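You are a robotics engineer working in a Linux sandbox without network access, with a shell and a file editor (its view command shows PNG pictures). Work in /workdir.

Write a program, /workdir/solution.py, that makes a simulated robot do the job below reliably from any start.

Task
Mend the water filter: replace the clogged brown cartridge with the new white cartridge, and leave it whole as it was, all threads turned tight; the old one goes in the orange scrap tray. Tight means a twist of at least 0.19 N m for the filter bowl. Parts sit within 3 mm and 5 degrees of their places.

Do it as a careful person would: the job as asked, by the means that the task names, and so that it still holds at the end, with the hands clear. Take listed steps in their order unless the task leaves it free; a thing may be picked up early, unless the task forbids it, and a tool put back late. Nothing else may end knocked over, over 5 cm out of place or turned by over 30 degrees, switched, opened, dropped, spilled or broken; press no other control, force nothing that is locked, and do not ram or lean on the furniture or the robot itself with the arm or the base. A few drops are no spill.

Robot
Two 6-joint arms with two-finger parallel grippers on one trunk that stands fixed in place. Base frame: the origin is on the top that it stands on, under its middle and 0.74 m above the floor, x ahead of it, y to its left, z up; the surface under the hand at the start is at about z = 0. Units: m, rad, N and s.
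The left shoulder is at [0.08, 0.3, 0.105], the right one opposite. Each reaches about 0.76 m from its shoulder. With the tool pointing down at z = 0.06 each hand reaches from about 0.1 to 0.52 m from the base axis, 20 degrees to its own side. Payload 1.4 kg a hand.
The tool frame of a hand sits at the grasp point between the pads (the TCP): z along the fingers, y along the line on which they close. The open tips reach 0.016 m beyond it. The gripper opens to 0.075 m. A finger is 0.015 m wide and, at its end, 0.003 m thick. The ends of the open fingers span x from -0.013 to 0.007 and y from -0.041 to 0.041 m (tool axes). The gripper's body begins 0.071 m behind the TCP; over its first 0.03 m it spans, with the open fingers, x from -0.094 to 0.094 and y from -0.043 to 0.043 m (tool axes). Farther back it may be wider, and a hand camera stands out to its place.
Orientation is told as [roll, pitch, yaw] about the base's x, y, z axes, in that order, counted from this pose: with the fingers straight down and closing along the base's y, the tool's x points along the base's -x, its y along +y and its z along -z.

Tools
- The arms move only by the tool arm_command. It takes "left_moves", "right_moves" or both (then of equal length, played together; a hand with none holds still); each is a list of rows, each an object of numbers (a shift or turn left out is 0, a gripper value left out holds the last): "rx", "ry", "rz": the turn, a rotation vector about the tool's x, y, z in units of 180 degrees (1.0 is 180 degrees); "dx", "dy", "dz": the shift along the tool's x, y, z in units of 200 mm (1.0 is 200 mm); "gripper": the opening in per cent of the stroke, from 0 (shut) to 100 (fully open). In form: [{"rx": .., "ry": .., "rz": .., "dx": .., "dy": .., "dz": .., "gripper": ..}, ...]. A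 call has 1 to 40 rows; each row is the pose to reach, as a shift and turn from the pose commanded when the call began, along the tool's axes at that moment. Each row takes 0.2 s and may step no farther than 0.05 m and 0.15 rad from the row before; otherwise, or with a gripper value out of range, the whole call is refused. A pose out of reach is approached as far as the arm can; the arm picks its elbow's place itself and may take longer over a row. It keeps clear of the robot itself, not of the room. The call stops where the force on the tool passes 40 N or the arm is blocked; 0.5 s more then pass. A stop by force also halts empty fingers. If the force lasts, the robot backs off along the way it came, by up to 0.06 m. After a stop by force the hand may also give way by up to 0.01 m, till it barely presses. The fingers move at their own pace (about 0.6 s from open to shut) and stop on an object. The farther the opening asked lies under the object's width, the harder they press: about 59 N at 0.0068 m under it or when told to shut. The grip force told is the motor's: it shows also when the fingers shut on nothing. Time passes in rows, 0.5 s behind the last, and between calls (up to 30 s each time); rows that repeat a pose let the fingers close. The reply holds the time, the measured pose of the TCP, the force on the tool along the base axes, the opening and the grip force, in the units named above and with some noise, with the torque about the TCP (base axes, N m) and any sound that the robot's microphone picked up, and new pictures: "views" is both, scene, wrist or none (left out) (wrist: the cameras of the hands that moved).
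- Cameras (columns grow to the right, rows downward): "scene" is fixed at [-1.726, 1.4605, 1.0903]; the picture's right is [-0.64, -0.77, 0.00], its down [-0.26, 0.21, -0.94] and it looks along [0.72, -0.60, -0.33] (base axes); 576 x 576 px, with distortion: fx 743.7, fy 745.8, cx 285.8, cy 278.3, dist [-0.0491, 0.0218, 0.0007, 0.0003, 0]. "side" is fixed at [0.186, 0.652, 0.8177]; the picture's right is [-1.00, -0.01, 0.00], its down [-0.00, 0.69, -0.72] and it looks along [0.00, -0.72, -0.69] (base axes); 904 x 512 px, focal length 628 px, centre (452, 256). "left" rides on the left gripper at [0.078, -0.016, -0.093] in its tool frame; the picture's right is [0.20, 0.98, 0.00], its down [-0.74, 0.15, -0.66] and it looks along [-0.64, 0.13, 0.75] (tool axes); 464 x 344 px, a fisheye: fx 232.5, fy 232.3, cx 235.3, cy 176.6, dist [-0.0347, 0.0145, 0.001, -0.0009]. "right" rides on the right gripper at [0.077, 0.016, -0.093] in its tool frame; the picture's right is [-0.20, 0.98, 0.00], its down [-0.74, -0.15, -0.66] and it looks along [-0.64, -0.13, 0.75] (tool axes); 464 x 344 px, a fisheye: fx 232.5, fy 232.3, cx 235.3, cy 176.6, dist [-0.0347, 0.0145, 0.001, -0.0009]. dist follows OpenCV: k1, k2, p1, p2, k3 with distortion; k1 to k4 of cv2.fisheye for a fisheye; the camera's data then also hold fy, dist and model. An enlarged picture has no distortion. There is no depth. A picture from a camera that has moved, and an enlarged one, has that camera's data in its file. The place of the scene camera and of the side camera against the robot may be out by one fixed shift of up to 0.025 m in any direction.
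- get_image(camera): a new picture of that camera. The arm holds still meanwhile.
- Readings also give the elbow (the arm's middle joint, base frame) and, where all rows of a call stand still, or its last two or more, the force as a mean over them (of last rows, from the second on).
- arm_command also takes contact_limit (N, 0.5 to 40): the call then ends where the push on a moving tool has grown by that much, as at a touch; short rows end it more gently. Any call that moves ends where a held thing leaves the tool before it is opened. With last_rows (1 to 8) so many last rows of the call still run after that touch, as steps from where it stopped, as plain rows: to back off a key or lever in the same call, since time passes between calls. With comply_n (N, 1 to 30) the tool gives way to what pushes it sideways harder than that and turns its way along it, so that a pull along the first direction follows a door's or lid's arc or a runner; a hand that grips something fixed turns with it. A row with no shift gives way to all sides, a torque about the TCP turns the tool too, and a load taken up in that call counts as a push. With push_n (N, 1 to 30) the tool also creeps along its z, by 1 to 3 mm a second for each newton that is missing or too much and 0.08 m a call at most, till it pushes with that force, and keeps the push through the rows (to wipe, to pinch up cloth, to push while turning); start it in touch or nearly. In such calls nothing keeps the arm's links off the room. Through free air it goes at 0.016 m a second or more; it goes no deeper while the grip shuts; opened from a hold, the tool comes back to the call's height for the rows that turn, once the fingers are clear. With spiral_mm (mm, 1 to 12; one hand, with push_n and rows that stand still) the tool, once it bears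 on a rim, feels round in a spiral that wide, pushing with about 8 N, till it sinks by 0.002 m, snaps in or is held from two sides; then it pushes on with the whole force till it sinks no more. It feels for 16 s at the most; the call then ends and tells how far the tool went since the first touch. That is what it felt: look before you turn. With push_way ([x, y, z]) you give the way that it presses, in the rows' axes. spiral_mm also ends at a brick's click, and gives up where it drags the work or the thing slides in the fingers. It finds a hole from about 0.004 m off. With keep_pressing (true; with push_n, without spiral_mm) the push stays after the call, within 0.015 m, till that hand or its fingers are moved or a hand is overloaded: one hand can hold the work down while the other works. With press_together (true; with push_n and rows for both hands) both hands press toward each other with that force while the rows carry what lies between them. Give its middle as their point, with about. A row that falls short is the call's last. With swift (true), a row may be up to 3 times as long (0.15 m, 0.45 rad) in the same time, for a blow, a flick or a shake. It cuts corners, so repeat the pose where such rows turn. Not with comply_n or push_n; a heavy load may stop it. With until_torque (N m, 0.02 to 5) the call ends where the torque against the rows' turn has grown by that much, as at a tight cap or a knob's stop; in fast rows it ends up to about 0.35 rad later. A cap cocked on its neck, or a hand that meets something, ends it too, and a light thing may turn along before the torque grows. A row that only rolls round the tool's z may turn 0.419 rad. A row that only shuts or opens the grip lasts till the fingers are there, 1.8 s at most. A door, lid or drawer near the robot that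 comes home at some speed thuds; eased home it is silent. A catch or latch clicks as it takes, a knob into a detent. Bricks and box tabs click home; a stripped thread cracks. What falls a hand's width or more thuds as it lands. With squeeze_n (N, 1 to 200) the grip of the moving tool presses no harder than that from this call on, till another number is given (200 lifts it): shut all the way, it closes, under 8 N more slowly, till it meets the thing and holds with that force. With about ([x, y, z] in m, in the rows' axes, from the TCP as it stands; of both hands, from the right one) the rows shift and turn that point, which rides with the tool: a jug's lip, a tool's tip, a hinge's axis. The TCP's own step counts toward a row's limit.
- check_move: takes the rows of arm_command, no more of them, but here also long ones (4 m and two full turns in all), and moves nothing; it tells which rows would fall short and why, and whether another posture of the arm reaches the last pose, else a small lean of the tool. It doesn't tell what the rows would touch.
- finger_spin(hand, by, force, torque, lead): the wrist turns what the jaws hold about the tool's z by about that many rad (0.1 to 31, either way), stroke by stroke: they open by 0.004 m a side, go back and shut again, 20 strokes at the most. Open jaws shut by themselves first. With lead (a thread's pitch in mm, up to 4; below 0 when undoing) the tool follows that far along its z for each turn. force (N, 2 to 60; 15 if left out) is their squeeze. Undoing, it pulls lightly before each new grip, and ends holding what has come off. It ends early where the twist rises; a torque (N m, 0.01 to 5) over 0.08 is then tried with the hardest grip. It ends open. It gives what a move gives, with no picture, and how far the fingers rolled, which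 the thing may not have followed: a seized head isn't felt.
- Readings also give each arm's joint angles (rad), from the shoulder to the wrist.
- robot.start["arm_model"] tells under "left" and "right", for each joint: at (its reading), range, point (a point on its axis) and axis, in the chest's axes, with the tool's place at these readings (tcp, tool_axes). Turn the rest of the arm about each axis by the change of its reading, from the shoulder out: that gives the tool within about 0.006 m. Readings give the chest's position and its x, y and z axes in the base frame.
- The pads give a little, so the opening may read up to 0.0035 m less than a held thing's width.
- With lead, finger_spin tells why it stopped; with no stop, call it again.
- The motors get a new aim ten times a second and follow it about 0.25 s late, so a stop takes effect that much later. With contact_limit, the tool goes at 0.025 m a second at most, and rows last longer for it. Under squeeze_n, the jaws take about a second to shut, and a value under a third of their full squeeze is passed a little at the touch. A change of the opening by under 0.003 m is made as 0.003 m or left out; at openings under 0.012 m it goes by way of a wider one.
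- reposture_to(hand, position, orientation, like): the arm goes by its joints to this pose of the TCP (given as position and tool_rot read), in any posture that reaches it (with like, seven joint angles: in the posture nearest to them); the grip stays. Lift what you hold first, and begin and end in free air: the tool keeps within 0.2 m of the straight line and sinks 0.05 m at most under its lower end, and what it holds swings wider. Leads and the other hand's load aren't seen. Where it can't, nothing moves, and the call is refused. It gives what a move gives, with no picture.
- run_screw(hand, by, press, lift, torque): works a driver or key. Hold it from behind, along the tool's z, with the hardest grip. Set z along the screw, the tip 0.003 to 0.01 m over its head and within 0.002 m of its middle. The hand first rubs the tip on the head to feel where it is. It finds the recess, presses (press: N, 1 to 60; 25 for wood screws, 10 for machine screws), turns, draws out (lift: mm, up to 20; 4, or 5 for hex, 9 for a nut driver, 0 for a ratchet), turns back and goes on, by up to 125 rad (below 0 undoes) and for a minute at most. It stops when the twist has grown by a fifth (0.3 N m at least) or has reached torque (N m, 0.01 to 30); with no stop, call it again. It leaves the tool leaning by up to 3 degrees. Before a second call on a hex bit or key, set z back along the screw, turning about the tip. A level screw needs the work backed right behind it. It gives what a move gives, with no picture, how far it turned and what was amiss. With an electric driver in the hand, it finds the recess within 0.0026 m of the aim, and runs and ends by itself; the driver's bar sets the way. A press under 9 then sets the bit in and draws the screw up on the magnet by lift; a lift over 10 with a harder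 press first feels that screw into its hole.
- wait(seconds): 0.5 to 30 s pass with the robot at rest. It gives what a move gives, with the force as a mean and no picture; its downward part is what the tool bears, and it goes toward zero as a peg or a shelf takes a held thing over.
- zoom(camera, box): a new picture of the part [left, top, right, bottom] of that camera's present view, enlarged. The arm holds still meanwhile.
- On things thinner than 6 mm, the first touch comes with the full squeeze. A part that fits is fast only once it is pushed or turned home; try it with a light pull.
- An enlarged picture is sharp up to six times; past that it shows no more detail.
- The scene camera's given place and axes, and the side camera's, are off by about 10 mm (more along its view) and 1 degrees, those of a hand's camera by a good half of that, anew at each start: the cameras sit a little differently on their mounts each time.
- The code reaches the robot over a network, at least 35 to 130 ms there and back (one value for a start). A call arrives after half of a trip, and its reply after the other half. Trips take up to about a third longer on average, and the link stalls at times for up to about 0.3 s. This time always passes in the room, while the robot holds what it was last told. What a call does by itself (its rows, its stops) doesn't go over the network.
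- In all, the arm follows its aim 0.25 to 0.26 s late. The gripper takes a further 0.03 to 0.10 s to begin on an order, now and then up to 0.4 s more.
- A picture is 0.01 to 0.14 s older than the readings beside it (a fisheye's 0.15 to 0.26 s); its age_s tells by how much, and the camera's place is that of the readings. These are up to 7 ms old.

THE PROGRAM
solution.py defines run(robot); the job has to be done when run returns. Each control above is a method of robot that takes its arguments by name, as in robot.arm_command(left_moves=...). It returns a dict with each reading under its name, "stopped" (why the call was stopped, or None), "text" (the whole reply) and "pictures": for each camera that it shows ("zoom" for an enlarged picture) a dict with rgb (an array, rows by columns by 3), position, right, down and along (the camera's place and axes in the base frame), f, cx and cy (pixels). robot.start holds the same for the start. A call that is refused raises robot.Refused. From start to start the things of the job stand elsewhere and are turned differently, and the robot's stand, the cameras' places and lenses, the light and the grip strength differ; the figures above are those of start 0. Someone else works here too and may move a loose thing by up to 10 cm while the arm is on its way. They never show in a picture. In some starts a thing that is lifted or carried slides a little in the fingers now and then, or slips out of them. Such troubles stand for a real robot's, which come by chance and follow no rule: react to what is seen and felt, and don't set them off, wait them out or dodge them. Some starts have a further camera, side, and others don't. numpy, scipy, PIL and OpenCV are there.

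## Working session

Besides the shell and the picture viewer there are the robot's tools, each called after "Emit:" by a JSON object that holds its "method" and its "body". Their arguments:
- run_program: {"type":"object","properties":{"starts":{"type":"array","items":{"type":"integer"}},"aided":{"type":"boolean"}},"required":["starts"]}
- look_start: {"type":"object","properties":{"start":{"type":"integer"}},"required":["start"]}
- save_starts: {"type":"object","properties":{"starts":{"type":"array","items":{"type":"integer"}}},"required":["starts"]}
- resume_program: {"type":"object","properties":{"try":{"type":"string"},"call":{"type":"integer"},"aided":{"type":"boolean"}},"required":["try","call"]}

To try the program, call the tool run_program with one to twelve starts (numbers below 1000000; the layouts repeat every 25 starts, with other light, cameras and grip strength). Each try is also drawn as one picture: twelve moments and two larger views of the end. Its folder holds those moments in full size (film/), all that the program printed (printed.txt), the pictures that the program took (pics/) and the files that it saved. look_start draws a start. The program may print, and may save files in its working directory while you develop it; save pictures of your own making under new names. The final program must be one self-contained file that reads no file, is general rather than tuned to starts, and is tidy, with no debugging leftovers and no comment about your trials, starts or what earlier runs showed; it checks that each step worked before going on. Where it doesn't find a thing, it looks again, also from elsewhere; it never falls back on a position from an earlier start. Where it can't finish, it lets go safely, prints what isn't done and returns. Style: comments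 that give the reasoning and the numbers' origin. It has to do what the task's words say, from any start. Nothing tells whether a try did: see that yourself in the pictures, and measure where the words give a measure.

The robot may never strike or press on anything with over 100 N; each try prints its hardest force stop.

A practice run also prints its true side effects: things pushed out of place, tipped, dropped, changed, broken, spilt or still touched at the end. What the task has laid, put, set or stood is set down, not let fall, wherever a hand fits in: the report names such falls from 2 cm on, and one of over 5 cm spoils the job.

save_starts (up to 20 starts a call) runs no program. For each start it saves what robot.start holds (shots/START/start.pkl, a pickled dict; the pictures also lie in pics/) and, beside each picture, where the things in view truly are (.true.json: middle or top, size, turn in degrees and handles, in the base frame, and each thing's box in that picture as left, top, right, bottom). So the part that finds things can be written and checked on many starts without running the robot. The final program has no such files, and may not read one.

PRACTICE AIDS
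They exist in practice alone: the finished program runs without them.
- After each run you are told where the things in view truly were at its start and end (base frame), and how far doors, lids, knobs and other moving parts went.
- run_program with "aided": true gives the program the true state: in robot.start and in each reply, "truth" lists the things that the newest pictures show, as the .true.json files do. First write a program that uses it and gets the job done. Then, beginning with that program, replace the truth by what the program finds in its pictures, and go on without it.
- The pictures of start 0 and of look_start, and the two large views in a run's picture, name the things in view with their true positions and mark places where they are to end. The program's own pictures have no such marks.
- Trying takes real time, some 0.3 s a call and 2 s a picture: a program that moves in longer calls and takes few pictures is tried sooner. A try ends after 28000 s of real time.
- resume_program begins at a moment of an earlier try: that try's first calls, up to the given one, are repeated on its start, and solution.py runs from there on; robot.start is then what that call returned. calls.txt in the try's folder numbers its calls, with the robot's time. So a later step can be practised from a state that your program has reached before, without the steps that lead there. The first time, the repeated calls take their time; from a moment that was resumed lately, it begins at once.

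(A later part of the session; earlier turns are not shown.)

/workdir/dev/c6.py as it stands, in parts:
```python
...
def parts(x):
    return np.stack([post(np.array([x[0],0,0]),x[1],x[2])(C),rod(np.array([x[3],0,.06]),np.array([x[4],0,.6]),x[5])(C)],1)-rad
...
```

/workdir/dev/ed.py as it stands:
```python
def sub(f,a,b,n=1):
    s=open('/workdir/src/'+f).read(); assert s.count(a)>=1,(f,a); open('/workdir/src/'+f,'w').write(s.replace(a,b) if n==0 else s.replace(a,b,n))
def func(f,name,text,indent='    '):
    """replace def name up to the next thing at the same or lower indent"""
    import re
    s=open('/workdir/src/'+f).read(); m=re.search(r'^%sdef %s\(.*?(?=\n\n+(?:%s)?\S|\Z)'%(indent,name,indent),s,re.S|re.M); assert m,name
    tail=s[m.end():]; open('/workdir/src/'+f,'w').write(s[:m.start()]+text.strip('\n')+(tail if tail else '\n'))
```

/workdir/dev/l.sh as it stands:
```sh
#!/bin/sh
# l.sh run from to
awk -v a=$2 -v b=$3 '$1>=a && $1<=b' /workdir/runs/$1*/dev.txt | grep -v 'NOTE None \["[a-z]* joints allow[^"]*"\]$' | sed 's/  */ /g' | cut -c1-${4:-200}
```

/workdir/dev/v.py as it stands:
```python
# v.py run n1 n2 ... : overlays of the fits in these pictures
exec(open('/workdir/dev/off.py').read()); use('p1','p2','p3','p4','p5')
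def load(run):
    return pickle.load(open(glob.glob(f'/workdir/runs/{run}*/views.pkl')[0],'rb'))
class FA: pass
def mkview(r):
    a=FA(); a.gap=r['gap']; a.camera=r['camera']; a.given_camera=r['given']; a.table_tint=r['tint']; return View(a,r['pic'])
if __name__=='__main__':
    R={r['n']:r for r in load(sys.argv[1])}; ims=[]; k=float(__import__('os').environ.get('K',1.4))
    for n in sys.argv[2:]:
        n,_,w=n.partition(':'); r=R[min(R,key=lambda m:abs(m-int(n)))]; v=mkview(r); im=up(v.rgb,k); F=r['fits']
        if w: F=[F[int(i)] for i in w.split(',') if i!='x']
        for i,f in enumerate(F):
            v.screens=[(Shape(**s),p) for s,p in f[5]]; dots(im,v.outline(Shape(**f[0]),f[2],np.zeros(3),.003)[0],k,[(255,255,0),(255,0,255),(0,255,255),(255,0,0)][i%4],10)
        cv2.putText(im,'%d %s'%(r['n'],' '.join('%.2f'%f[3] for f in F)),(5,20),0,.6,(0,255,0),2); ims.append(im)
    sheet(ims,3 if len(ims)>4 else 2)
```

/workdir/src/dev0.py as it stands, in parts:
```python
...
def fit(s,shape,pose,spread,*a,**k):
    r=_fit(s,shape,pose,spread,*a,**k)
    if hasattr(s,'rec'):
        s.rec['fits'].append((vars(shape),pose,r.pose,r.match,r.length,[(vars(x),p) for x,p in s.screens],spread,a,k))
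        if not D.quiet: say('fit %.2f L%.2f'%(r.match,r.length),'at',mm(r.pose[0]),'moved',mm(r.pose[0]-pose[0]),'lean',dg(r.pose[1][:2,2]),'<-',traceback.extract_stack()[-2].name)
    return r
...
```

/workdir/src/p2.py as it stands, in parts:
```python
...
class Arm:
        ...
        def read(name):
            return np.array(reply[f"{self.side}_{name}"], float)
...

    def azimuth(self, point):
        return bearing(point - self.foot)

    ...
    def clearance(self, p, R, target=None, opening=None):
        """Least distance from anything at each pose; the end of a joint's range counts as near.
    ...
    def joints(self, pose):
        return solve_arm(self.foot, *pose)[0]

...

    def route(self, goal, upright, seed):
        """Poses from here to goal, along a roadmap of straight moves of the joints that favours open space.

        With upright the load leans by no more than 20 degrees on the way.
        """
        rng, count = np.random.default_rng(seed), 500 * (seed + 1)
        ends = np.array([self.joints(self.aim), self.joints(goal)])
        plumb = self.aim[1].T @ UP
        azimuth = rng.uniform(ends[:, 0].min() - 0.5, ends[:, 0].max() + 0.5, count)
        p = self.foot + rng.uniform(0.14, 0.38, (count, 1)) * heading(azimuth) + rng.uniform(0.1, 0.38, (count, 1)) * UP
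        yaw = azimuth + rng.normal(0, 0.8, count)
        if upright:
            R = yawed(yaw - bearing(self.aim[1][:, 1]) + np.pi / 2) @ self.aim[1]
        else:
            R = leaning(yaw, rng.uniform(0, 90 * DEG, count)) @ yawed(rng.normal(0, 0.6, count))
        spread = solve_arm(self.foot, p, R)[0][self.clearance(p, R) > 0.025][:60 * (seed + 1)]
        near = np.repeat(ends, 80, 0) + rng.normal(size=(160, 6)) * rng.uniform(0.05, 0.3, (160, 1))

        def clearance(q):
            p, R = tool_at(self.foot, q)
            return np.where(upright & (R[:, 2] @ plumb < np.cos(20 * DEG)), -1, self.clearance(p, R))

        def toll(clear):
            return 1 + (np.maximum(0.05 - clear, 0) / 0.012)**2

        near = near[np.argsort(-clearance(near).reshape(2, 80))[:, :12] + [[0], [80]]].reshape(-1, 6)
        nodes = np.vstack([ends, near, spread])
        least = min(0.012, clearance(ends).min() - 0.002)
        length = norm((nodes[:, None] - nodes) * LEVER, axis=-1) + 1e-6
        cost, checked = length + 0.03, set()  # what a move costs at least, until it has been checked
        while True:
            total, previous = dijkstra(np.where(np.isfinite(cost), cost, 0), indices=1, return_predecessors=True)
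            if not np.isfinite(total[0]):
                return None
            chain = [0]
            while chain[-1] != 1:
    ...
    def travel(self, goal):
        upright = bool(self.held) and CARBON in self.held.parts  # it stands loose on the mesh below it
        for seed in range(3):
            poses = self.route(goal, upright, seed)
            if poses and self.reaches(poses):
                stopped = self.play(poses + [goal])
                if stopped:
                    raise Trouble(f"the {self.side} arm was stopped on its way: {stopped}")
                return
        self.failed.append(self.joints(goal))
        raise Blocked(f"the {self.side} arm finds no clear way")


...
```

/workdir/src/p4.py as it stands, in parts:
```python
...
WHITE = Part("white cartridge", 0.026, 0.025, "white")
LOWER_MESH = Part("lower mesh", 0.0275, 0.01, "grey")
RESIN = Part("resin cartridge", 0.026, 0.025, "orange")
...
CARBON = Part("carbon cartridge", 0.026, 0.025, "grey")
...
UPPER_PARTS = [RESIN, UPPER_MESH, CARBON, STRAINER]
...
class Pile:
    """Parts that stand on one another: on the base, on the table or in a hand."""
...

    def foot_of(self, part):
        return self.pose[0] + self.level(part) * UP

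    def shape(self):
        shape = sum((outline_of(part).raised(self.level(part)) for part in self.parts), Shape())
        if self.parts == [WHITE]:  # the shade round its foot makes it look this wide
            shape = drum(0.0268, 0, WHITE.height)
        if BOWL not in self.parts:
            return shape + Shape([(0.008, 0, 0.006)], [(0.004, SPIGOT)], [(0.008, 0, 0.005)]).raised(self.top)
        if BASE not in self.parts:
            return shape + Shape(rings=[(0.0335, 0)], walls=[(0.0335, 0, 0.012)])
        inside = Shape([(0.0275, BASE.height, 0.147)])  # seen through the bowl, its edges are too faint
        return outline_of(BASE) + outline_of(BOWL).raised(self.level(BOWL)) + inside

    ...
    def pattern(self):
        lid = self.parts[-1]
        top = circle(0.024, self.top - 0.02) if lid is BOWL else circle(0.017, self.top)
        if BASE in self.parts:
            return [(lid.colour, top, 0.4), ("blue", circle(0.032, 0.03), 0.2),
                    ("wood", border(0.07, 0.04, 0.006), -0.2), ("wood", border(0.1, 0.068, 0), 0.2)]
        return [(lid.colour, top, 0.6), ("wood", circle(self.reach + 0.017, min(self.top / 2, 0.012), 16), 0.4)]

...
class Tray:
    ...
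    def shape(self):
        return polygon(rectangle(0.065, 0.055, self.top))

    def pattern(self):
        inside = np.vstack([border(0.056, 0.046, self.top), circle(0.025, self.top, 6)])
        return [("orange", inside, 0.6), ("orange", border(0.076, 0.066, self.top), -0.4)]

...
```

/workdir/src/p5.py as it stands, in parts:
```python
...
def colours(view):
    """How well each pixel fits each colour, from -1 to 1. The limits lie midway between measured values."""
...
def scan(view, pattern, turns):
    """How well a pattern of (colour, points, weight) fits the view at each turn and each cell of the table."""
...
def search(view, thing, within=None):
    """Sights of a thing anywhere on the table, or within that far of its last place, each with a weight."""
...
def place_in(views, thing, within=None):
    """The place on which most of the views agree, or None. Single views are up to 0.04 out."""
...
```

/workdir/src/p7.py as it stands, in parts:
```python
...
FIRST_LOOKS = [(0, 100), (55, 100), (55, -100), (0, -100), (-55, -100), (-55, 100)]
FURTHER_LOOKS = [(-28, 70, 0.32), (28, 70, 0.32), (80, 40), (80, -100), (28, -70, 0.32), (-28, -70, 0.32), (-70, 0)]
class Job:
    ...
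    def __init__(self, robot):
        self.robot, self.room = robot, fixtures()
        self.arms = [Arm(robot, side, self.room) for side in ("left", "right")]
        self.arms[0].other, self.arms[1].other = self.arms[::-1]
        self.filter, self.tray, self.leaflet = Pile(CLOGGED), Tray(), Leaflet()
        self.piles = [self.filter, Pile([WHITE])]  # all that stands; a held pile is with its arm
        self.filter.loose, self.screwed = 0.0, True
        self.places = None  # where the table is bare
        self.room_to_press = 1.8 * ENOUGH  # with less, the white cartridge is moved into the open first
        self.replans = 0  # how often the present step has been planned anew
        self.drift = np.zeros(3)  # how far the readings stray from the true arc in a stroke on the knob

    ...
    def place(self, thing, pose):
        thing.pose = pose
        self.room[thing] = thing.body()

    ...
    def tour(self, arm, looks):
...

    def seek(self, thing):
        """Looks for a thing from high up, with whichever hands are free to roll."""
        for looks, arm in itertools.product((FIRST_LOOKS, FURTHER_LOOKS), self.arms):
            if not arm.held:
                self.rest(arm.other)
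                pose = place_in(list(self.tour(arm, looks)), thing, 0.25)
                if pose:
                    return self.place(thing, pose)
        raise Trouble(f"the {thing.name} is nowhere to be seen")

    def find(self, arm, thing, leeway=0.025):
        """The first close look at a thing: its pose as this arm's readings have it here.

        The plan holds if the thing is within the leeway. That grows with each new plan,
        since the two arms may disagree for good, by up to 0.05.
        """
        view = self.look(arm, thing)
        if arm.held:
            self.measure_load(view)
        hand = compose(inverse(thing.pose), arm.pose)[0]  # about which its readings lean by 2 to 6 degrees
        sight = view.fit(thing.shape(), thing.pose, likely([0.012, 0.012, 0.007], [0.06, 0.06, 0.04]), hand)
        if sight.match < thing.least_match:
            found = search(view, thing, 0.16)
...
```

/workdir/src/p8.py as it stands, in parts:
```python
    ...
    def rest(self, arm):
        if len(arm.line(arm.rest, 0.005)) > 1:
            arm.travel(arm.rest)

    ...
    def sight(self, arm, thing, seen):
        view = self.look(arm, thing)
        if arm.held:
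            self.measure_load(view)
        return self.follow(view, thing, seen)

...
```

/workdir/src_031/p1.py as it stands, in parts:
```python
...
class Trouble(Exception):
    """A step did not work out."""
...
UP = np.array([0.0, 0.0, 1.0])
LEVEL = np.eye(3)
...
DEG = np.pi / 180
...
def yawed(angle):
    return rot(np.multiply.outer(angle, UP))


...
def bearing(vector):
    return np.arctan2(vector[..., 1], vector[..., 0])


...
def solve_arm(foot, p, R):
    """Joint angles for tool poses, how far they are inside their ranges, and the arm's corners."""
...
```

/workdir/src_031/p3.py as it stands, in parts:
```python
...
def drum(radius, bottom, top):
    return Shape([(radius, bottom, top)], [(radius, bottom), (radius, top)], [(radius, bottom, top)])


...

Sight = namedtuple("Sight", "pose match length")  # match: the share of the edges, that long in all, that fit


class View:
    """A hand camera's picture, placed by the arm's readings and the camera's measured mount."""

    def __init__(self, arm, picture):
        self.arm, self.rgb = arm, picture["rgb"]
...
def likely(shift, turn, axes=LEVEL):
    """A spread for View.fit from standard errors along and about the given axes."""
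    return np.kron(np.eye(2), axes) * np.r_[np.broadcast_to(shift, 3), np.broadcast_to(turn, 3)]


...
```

```bash
cd /workdir && sh dev/l.sh 029_start27 192 204 250 | grep -v "head pan" | grep "LOOK\|fit\|TROUBLE\|lower\|\. " | sed 's/tray.*top /top /' | tail -22; echo; sh dev/l.sh 029_start34 300 312 250 | grep -v "head pan" | sed 's/tray.*top /top /' | tail -22; echo;  sh dev/l.sh 031_start74 688 697 250 | grep -v "head pan" | sed 's/tray.*top /top /' | tail -12
```

```text
 192 306.4 LOOK r top (399 -280 146 t0)
 192 306.4 fit 0.81 L0.42 at [513.1 -118.7 45.1] moved [0.0 0.1 -0.2] lean [-0.1 -1.5] <- measure_load
 192 306.4 fit 0.83 L0.42 at [513.0 -118.8 45.1] moved [0.0 0.1 -0.2] lean [-0.0 -1.5] <- measure_load
 193 307.6 . r n2 p [515.2 -118.8 116.3] aim-p [0.4 -0.1 3.8] [0.2 -0.7 -0.6] F [ 5.8 2.3 -0.5] T [-10.0 60.0 50.0] gap 67.0 Y-68/100
 193 307.6 > lower right 0.0550
 194 308.4 . r n1 p [515.7 -119.1 113.8] aim-p [-0.1 0.2 3.8] [0.2 -0.6 -0.6] F [6. 1.6 0. ] T [0.0 60.0 50.0] gap 67.0 Y-68/97
 195 309.1 . r n1 p [515.8 -119.1 111.7] aim-p [-0.2 0.2 3.4] [0.2 -0.6 -0.6] F [5.8 2. 0.6] T [10.0 50.0 50.0] gap 67.0 Y-68/95
 196 309.9 . r n1 p [515.3 -119.2 109.5] aim-p [0.3 0.3 3.1] [0.2 -0.6 -0.6] F [5.8 2.2 0.5] T [-50.0 60.0 50.0] gap 67.0 Y-68/93
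 197 310.8 . r n1 p [515.7 -119.1 107.6] aim-p [-0.1 0.2 2.5] [0.1 -0.5 -0.5] F [6. 1.4 0.5] T [0.0 70.0 70.0] gap 67.0 Y-68/91
 198 311.6 . r n1 p [515.5 -119.2 104.9] aim-p [0.1 0.3 2.7] [0.2 -0.6 -0.5] F [6. 2.1 0.4] T [-10.0 40.0 30.0] gap 67.0 Y-68/88
 199 312.4 . r n1 p [515.3 -119.4 101.7] aim-p [0.3 0.5 3.4] [0.2 -0.6 -0.5] F [ 5. 1.5 -0.4] T [-10.0 60.0 80.0] gap 67.0 Y-68/85
 200 313.6 . r n1 p [516.5 -119.0 100.9] aim-p [-0.9 0.1 1.7] [0.1 -0.4 -0.5] F [ 1.9 1.1 -1.2] T [50.0 40.0 80.0] gap 67.0 Y-68/85
 201 314.4 . r n1 p [516.3 -118.9 100.2] aim-p [-0.7 -0.0 -0.1] [0.1 -0.4 -0.5] F [ 1.8 -0.3 0.3] T [-10.0 70.0 10.0] gap 67.0 Y-68/85
 201 314.4 < lower 0.0161
 202 315.8 . r n4 p [512.2 -120.0 124.6] aim-p [0.0 -0.8 6.2] [-0.1 -0.1 0.2] F [ 0.2 -0.5 -3. ] T [30.0 -40.0 -20.0] gap 67.0 Y-68/108
 202 315.8 ! TROUBLE the place meant for the bowl isn't bare table

 300 394.2 LOOK r top (166 229 146 t0)
 300 394.2 fit 0.91 L0.24 at [404.9 -30.6 40.1] moved [0.8 0.6 0.0] lean [-3.4 0.6] <- measure_load
 300 394.2 fit 0.93 L0.24 at [405.1 -30.5 40.0] moved [1.0 0.7 -0.0] lean [-3.5 0.6] <- measure_load
 301 395.3 . r n2 p [397.4 -34.2 86.0] aim-p [1.0 -1.5 2.3] [-0.4 -1.1 -0.2] F [ 0.2 -0.2 0.5] T [-50.0 70.0 -20.0] gap 67.3 Y-117/90
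 301 395.3 > lower right 0.0550
 302 396.1 . r n1 p [397.9 -33.9 83.9] aim-p [0.5 -1.8 1.9] [-0.4 -1.1 -0.4] F [-0.4 0.5 1.6] T [-30.0 90.0 -10.0] gap 67.3 Y-117/88
 303 396.9 . r n1 p [397.3 -33.5 80.5] aim-p [1.1 -2.2 2.8] [-0.3 -1.2 -0.3] F [ 0. -1. 1.] T [-40.0 90.0 -20.0] gap 67.3 Y-117/85
 304 397.7 . r n1 p [397.7 -33.3 78.4] aim-p [0.7 -2.4 2.4] [-0.3 -1.1 -0.2] F [-0.1 0.7 1.2] T [-30.0 60.0 -10.0] gap 67.3 Y-117/83
 305 398.4 . r n1 p [397.3 -34.2 75.8] aim-p [1.1 -1.5 2.5] [-0.3 -1.2 -0.3] F [-0.1 0.7 1.3] T [-20.0 40.0 -30.0] gap 67.3 Y-117/80
 306 399.2 . r n1 p [397.5 -33.2 73.7] aim-p [0.9 -2.5 2.1] [-0.2 -1.2 -0.2] F [0. 0.5 1.2] T [-30.0 80.0 -30.0] gap 67.3 Y-117/78
 307 400.1 . r n1 p [396.5 -32.3 70.9] aim-p [1.9 -3.4 2.4] [-0.2 -1.3 -0.4] F [0.1 0. 0.6] T [-30.0 80.0 -20.0] gap 67.3 Y-117/75
 308 400.9 . r n1 p [398.1 -31.4 69.8] aim-p [0.3 -4.3 1.0] [-0.4 -0.9 -0.3] F [-0.2 -0.9 1.8] T [-30.0 110.0 10.0] gap 67.3 Y-117/74
 309 401.7 . r n1 p [398.4 -29.9 69.6] aim-p [-0.0 -5.8 -1.3] [-0.7 -0.6 -0.4] F [-0.5 -1.5 2.5] T [-30.0 130.0 30.0] gap 67.3 Y-117/74
 309 401.7 < lower 0.0164
 310 403.1 . r n4 p [397.0 -37.5 93.7] aim-p [1.3 -0.6 5.8] [-0.4 -0.9 -0.3] F [ 0.1 0.5 -3.7] T [90.0 -30.0 -50.0] gap 67.3 Y-118/97
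 310 403.1 ! TROUBLE the place meant for the bowl isn't bare table
 310 403.1 > recover
 310 403.1 STEP ['bas+bro+low+res+upp+car+str', 'whi'] [None, 'bow']
 310 403.1 > set_aside right
 312 409.7 . r n19 p [315.4 -413.1 90.2] aim-p [-0.2 -4.0 8.3] [-0.8 -0.8 -0.8] F [ 2.3 -0.6 -0.2] T [-20.0 20.0 60.0] gap 67.3 Y-180/96

 691 850.6 fit 0.33 L0.26 at [177.4 111.9 2.3] moved [22.8 -12.0 2.3] lean [-5.2 1.2] <- find
 691 850.6 > seek filter
 693 858.2 NOTE None ['heard: thud']
 693 858.2 . r n31 p [321.0 -447.7 323.3] aim-p [-1.2 -2.3 6.7] [-1.0 0.0 -0.7] F [ 0.9 -0.4 2.6] T [-10.0 50.0 30.0] gap 60.9
 695 859.4 NOTE stopped in row 1 (right hand): the held thing left the tool; the commanded pose is now the measured one ['stopped in row 1 (right hand): the held thing left the tool; the commanded pose is now the measured one']
 695 859.4 . l n13 p [318.8 449.8 329.3] aim-p [0.0 0.0 0.0] [0.0 0.0 0.0] F [0.6 0.7 2.5] T [20.0 -10.0 10.0] gap 75.1
 695 859.4 ! TROUBLE the left arm was stopped on its way: stopped in row 1 (right hand): the held thing left the tool; the commanded pose is now the measured one
 695 859.4 ! TROUBLE the left arm was stopped on its way: stopped in row 1 (right hand): the held thing left the tool; the commanded pose is now the measured one
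 695 859.4 > recover
 695 859.4 STEP ['bas+whi+low+res+upp+car+str', 'bow'] [None, None]
 695 859.4 > take bowl bow right h0.065/t45 -0.5102
 696 860.6 . r n1 g100 200 p [321.5 -447.6 324.5] aim-p [-1.7 -2.4 5.5] [-0.9 0.2 -0.8] F [-0.3 0.5 1.1] T [10.0 -30.0 0.0] gap 74.5
```

```bash
cd /workdir && cat > dev/q2.py <<'E'
import glob,re,collections,numpy as np
S=collections.defaultdict(list)
for f in sorted(glob.glob('/workdir/runs/03[25]_*/dev.txt')):
    cur=None; prev=None
    for l in open(f):
        if 'STEP' in l: held=re.findall(r"'([a-z+]+)'",l.split('] [')[1]); cur='+'.join(held)
        m=re.search(r'> take \S+.*? ([a-z+]+) (left|right) h',l)
        if m: cur=m.group(1)
        if 'measure_load' in l:
            v=float(l.split('fit ')[1].split()[0])
            if prev is None: prev=v
            else: S[cur].append((v if v>prev+.06 else prev,f[14:-8],l.split()[0])); prev=None
for k,v in S.items():
    v.sort(); print(k,len(v),np.percentile([x[0] for x in v],[1,5,25,50]).round(2),v[:6])
E
python3 dev/q2.py
```

```text
bow 487 [0.57 0.64 0.72 0.77] [(0.31, '035_start136', '227'), (0.38, '035_start136', '208'), (0.42, '035_start136', '216'), (0.54, '035_start134', '570'), (0.56, '032_start41', '632'), (0.57, '032_start41', '634')]
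res+upp+car+str 182 [0.69 0.72 0.77 0.81] [(0.65, '032_start89', '555'), (0.68, '035_start141', '607'), (0.69, '035_start141', '597'), (0.7, '032_start44', '589'), (0.71, '032_start41', '585'), (0.71, '032_start82', '300')]
whi 15 [0.66 0.7  0.74 0.79] [(0.65, '035_start78', '438'), (0.72, '032_start94', '438'), (0.73, '032_start89', '314'), (0.73, '035_start141', '404'), (0.74, '035_start128', '409'), (0.74, '035_start132', '363')]
bro+low 71 [0.59 0.62 0.75 0.79] [(0.59, '032_start41', '483'), (0.59, '032_start94', '498'), (0.61, '035_start134', '394'), (0.62, '035_start130', '395'), (0.63, '032_start74', '498'), (0.64, '032_start82', '391')]
low+bro 64 [0.62 0.67 0.71 0.78] [(0.61, '032_start94', '503'), (0.62, '032_start89', '426'), (0.66, '035_start134', '401'), (0.67, '032_start94', '505'), (0.67, '035_start130', '430'), (0.67, '035_start134', '399')]
low 123 [0.6  0.65 0.72 0.76] [(0.59, '032_start82', '471'), (0.6, '032_start94', '527'), (0.62, '035_start140', '419'), (0.63, '032_start82', '469'), (0.64, '032_start82', '473'), (0.64, '035_start130', '449')]
whi+low 133 [0.67 0.71 0.75 0.79] [(0.66, '032_start82', '544'), (0.67, '032_start94', '563'), (0.68, '032_start94', '559'), (0.68, '035_start130', '497'), (0.69, '035_start130', '495'), (0.69, '035_start78', '569')]
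```

```bash
cd /workdir && cp -r src src_035 && cat dev/ed.py && cat dev/m1.py && cat > /tmp/e1.py <<'E'
exec(open('/workdir/dev/ed.py').read())
sub('p4.py','shape = drum(0.0268, 0, WHITE.height)','shape = drum(0.0265, 0, WHITE.height)')
sub('p2.py','''    def route(self, goal, upright, seed):
        """Poses from here to goal, along a roadmap of straight moves of the joints that favours open space.

        With upright the load leans by no more than 20 degrees on the way.
        """
        rng, count = np.random.default_rng(seed), 500 * (seed + 1)
        ends = np.array([self.joints(self.aim), self.joints(goal)])
        plumb = self.aim[1].T @ UP
''','''    def lean(self, R):
        """How far the load leans with the tool at these orientations."""
        return np.arccos(abs(R[..., 2, :] @ self.held.pose[1][:, 2]).clip(0, 1)) if self.held else 0

    def route(self, goal, steepest, seed):
        """Poses from here to goal, along a roadmap of straight moves of the joints that favours open space."""
        rng, count = np.random.default_rng(seed), 500 * (seed + 1)
        ends = np.array([self.joints(self.aim), self.joints(goal)])
''')
sub('p2.py','''        if upright:
            R = yawed(yaw - bearing(self.aim[1][:, 1]) + np.pi / 2) @ self.aim[1]
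''','''        if steepest < 30 * DEG:
            R = yawed(yaw - bearing(goal[1][:, 1]) + np.pi / 2) @ goal[1]
''')
sub('p2.py','''        spread = solve_arm(self.foot, p, R)[0][self.clearance(p, R) > 0.025][:60 * (seed + 1)]
''','''        spread = solve_arm(self.foot, p, R)[0][(self.clearance(p, R) > 0.025) & (self.lean(R) < steepest)][:60 * (seed + 1)]
''')
sub('p2.py','''np.where(upright & (R[:, 2] @ plumb < np.cos(20 * DEG)), -1, self.clearance(p, R))''','''np.where(self.lean(R) < steepest, self.clearance(p, R), -1)''')
sub('p2.py','''        upright = bool(self.held) and CARBON in self.held.parts  # it stands loose on the mesh below it
        for seed in range(3):
            poses = self.route(goal, upright, seed)
''','''        """A load is kept level if there is a way; the carbon cartridge always is, since it stands loose on its mesh."""
        level = max(self.lean(self.aim[1]), self.lean(goal[1])) + 15 * DEG
        for seed in range(3):
            poses = self.route(goal, level if self.held and (seed < 1 or CARBON in self.held.parts) else np.pi, seed)
''')
E
python3 /tmp/e1.py
```

```text
def sub(f,a,b,n=1):
    s=open('/workdir/src/'+f).read(); assert s.count(a)>=1,(f,a); open('/workdir/src/'+f,'w').write(s.replace(a,b) if n==0 else s.replace(a,b,n))
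def func(f,name,text,indent='    '):
    """replace def name up to the next thing at the same or lower indent"""
    import re
    s=open('/workdir/src/'+f).read(); m=re.search(r'^%sdef %s\(.*?(?=\n\n+(?:%s)?\S|\Z)'%(indent,name,indent),s,re.S|re.M); assert m,name
    tail=s[m.end():]; open('/workdir/src/'+f,'w').write(s[:m.start()]+text.strip('\n')+(tail if tail else '\n'))
# logic test: perfect robot, stubbed perception
exec(open('/workdir/dev/off.py').read()); exec(compile(open('/workdir/solution.py').read(),'solution.py','exec'))
import traceback
say=mm=lambda *a:0
class V:
    def __init__(s,arm): s.arm=arm; s.tool=arm.pose; s.screens=[]; s.eye=arm.pose[0]
    def fit(s,shape,pose,*a): return Sight(pose,0.9,0.3)
class J(Job):
    def look(s,arm,at=None): return V(arm)
    def survey(s):
        T=truth(s.n); play({a:rise(a) for a in s.arms})
        for k,th in (('filter',s.filter),('white',s.piles[1]),('tray',s.tray),('leaflet',s.leaflet)): s.place(th,(T[k][0],yawed(T[k][1])))
        s.room['wall']=wall_behind(s.filter.pose,s.leaflet.pose)
        G=GRID[::4,::4].reshape(-1,3); w=np.min([G[:,0]+.06,.59-G[:,0],.54-abs(G[:,1])],0)
        if s.n%25 in(1,2): w=np.min([G[:,0]+.06,(.344-G[:,0]*.82-G[:,1]*.72),G[:,1]+.56],0)
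        for a in s.arms: w=np.minimum(w,a.base(G)-.005)
        for k,b in s.room.items():
            if k!='table': w=np.minimum(w,b(G+.003*UP)-.012)
        s.places=G+w[:,None]*UP
        if s.n>=25:
            g=np.random.default_rng(s.n)
            for th in (s.filter,s.piles[1],s.tray,s.leaflet): s.place(th,shifted(th.pose,g.normal(0,.008,3)*[1,1,0]))
            th=(s.piles[1],s.tray)[g.integers(2)]; p0=th.pose
            for _ in range(200):
                p=shifted(p0,heading(np.array(g.uniform(0,6.3)))*g.uniform(.03,.1))
                if min([b(p[0]+.005*UP) for k,b in s.room.items() if k is not th and k!='table']+[a.base(p[0]) for a in s.arms])>th.reach+.03 and p[0][0]>0: s.place(th,p); s.log.append('moved %s(%.2f,%.2f)'%(th.name[:5],*p[0][:2])); break
        for a in s.arms: s.rest(a)
    def clasp(s,arm,width,squeeze): s.robot.W[arm.side]=width; Job.clasp(s,arm,width,squeeze)
    def parting(s,view,pile,parts,seen,whole): return parts
    def take(s,pile,parts,arm,hold,yaw):
        s.want=parts[0]; s.log.append('%s take %s t%d'%(arm.side[0],parts[0].name[:5],round(hold.tilt/DEG))); Job.take(s,pile,parts,arm,hold,yaw)
    def set_aside(s,arm): Job.set_aside(s,arm); s.log.append('aside(%.2f,%.2f)'%tuple(s.piles[-1].pose[0][:2]))
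    def lower(s,arm,depth): d=depth-.02 if depth>.04 else .015; arm.play(arm.line(shifted(arm.aim,-d*UP))); return d
    def lifts(s,arm,seen): return s.filter.loose>=THREAD
    def press(s,arm,way): pass
    def tighten(s):
        for k,(arm,seen,angle) in enumerate(s.strokes(-1)):
            s.turn(arm,seen,angle,.06)
            if k==2: break
        s.log.append('%s tight %d'%(arm.side[0],angle/DEG)); s.withdraw(arm)
class M(Mock):
    W={}
    def arm_command(s,**kw):
        Mock.arm_command(s,**kw)
        for k in s.G: s.G[k]=max(s.G[k],s.W.get(k,0)) if s.G[k]<.01 else s.G[k]
        return s.reply()
for n in map(int,sys.argv[1:]):
    m=M(n%25); j=J(m); j.n=n; j.log=[]; t0=time.time()
    try:
        j.survey()
        for _ in range(25):
            if j.step(): break
        for a in j.arms: j.rest(a)
        print(n,'OK' if j.filter.parts==MENDED else 'BAD',round(m.t),m.calls,round(time.time()-t0),'; '.join(j.log),flush=True)
    except Trouble as e: print(n,'TROUBLE',e,'; '.join(j.log),[f.name for f in traceback.extract_tb(e.__traceback__)][2:],flush=True)
```

```bash
cd /workdir && ls -d src* && diff src_035/p2.py src/p2.py; diff src_035/p4.py src/p4.py
```

```text
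src
src_030
src_031
src_035
192,193c192,194
<     def route(self, goal, upright, seed):
<         """Poses from here to goal, along a roadmap of straight moves of the joints that favours open space.
---
>     def lean(self, R):
>         """How far the load leans with the tool at these orientations."""
>         return np.arccos(abs(R[..., 2, :] @ self.held.pose[1][:, 2]).clip(0, 1)) if self.held else 0
195,196c196,197
<         With upright the load leans by no more than 20 degrees on the way.
<         """
---
>     def route(self, goal, steepest, seed):
>         """Poses from here to goal, along a roadmap of straight moves of the joints that favours open space."""
199d199
<         plumb = self.aim[1].T @ UP
203,204c203,204
<         if upright:
<             R = yawed(yaw - bearing(self.aim[1][:, 1]) + np.pi / 2) @ self.aim[1]
---
>         if steepest < 30 * DEG:
>             R = yawed(yaw - bearing(goal[1][:, 1]) + np.pi / 2) @ goal[1]
207c207
<         spread = solve_arm(self.foot, p, R)[0][self.clearance(p, R) > 0.025][:60 * (seed + 1)]
---
>         spread = solve_arm(self.foot, p, R)[0][(self.clearance(p, R) > 0.025) & (self.lean(R) < steepest)][:60 * (seed + 1)]
212c212
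<             return np.where(upright & (R[:, 2] @ plumb < np.cos(20 * DEG)), -1, self.clearance(p, R))
---
>             return np.where(self.lean(R) < steepest, self.clearance(p, R), -1)
244c244,245
<         upright = bool(self.held) and CARBON in self.held.parts  # it stands loose on the mesh below it
---
>         """A load is kept level if there is a way; the carbon cartridge always is, since it stands loose on its mesh."""
>         level = max(self.lean(self.aim[1]), self.lean(goal[1])) + 15 * DEG
246c247
<             poses = self.route(goal, upright, seed)
---
>             poses = self.route(goal, level if self.held and (seed < 1 or CARBON in self.held.parts) else np.pi, seed)
72c72
<             shape = drum(0.0268, 0, WHITE.height)
---
>             shape = drum(0.0265, 0, WHITE.height)
```

```bash
cd /workdir && cat > /tmp/e2.py <<'E'
exec(open('/workdir/dev/ed.py').read())
sub('p2.py','least = min(0.012, clearance(ends).min() - 0.002)','least = min(0.012 if seed else 0.024, clearance(ends).min() - 0.002)')
sub('p2.py','''    def azimuth(self, point):''','''    def misses(self, pile):
        """Whether the fingers have shut too far to be holding a pile."""
        return self.gap < 2 * pile.reach - 0.012

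    def azimuth(self, point):''')
sub('p3.py','''Sight = namedtuple("Sight", "pose match length")  # match: the share of the edges, that long in all, that fit
''','''Sight = namedtuple("Sight", "pose match length")  # match: the share of the edges, that long in all, that fit


def evidence(*sights):
    """The length of edge that fits beyond chance, which gives a match of 0.45. Rival readings of a picture go by it."""
    return sum((sight.match - 0.45) * sight.length for sight in sights)
''')
sub('p4.py','''    def foot_of(self, part):''','''    def from_(self, part):
        return self.parts[self.parts.index(part):]

    def foot_of(self, part):''')
sub('p4.py','def from_(self, part):','def upward_of(self, part):')

sub('p7.py','''        self.replans = 0  # how often the present step has been planned anew
''','''        self.astray = []  # things that have to be looked for
        self.replans = self.failures = 0  # how often the present step has been planned anew, and has failed
''')
func('p7.py','seek','''
    def seek(self, thing):
        """Looks for a thing from high up, with each hand that is free to roll. A fall may have parted it."""
        parted = isinstance(thing, Pile) and RESIN in thing.parts and CARBON in thing.parts
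        halves = [Pile(parts, thing.pose) for parts in (UPPER_PARTS[:2], UPPER_PARTS[2:])] * parted
        for looks, arm in itertools.product((FIRST_LOOKS, FURTHER_LOOKS), self.arms):
            if arm.held and arm.held.parts != [LOWER_MESH]:
                continue
            if not arm.other.held:
                self.rest(arm.other)
            views = list(self.tour(arm, looks))
            weight, pose, found = max(((*place_in(views, guess, 0.4), guess) for guess in [thing] + halves),
                                      key=lambda choice: choice[0])
            if pose:
                self.astray.remove(thing)
                if found is not thing:
                    thing.parts, other = found.parts, halves[found is halves[0]]
                    self.piles.append(other)
                    self.astray.append(other)
                return self.place(thing, pose)
        raise Trouble(f"the {thing.name} is nowhere to be seen")
''')
E
echo later
```

```text
later
```

```bash
cd /workdir && K=1.6 python3 dev/v.py 035_start128 455:x 472:x && python3 - <<'E'
import pickle,time,sys
exec(open('/workdir/dev/v.py').read().split("if __name__")[0])
R=load('035_start128'); r=R[3]; v=mkview(r); v.arm.table_tint=R[-1]['tint']
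t=time.time(); s=scan(v,Pile([WHITE]).pattern(),np.zeros(1)); print('scan',time.time()-t)
t=time.time(); colours(v); print('colours',time.time()-t)
t=time.time(); v.fit(Pile([WHITE]).shape(),(np.array([.02,.09,0]),LEVEL),likely(.007,.05)); print('fit',time.time()-t)
E
```

```text
scan 0.08238363265991211
colours 0.0040972232818603516
fit 0.00624537467956543
```

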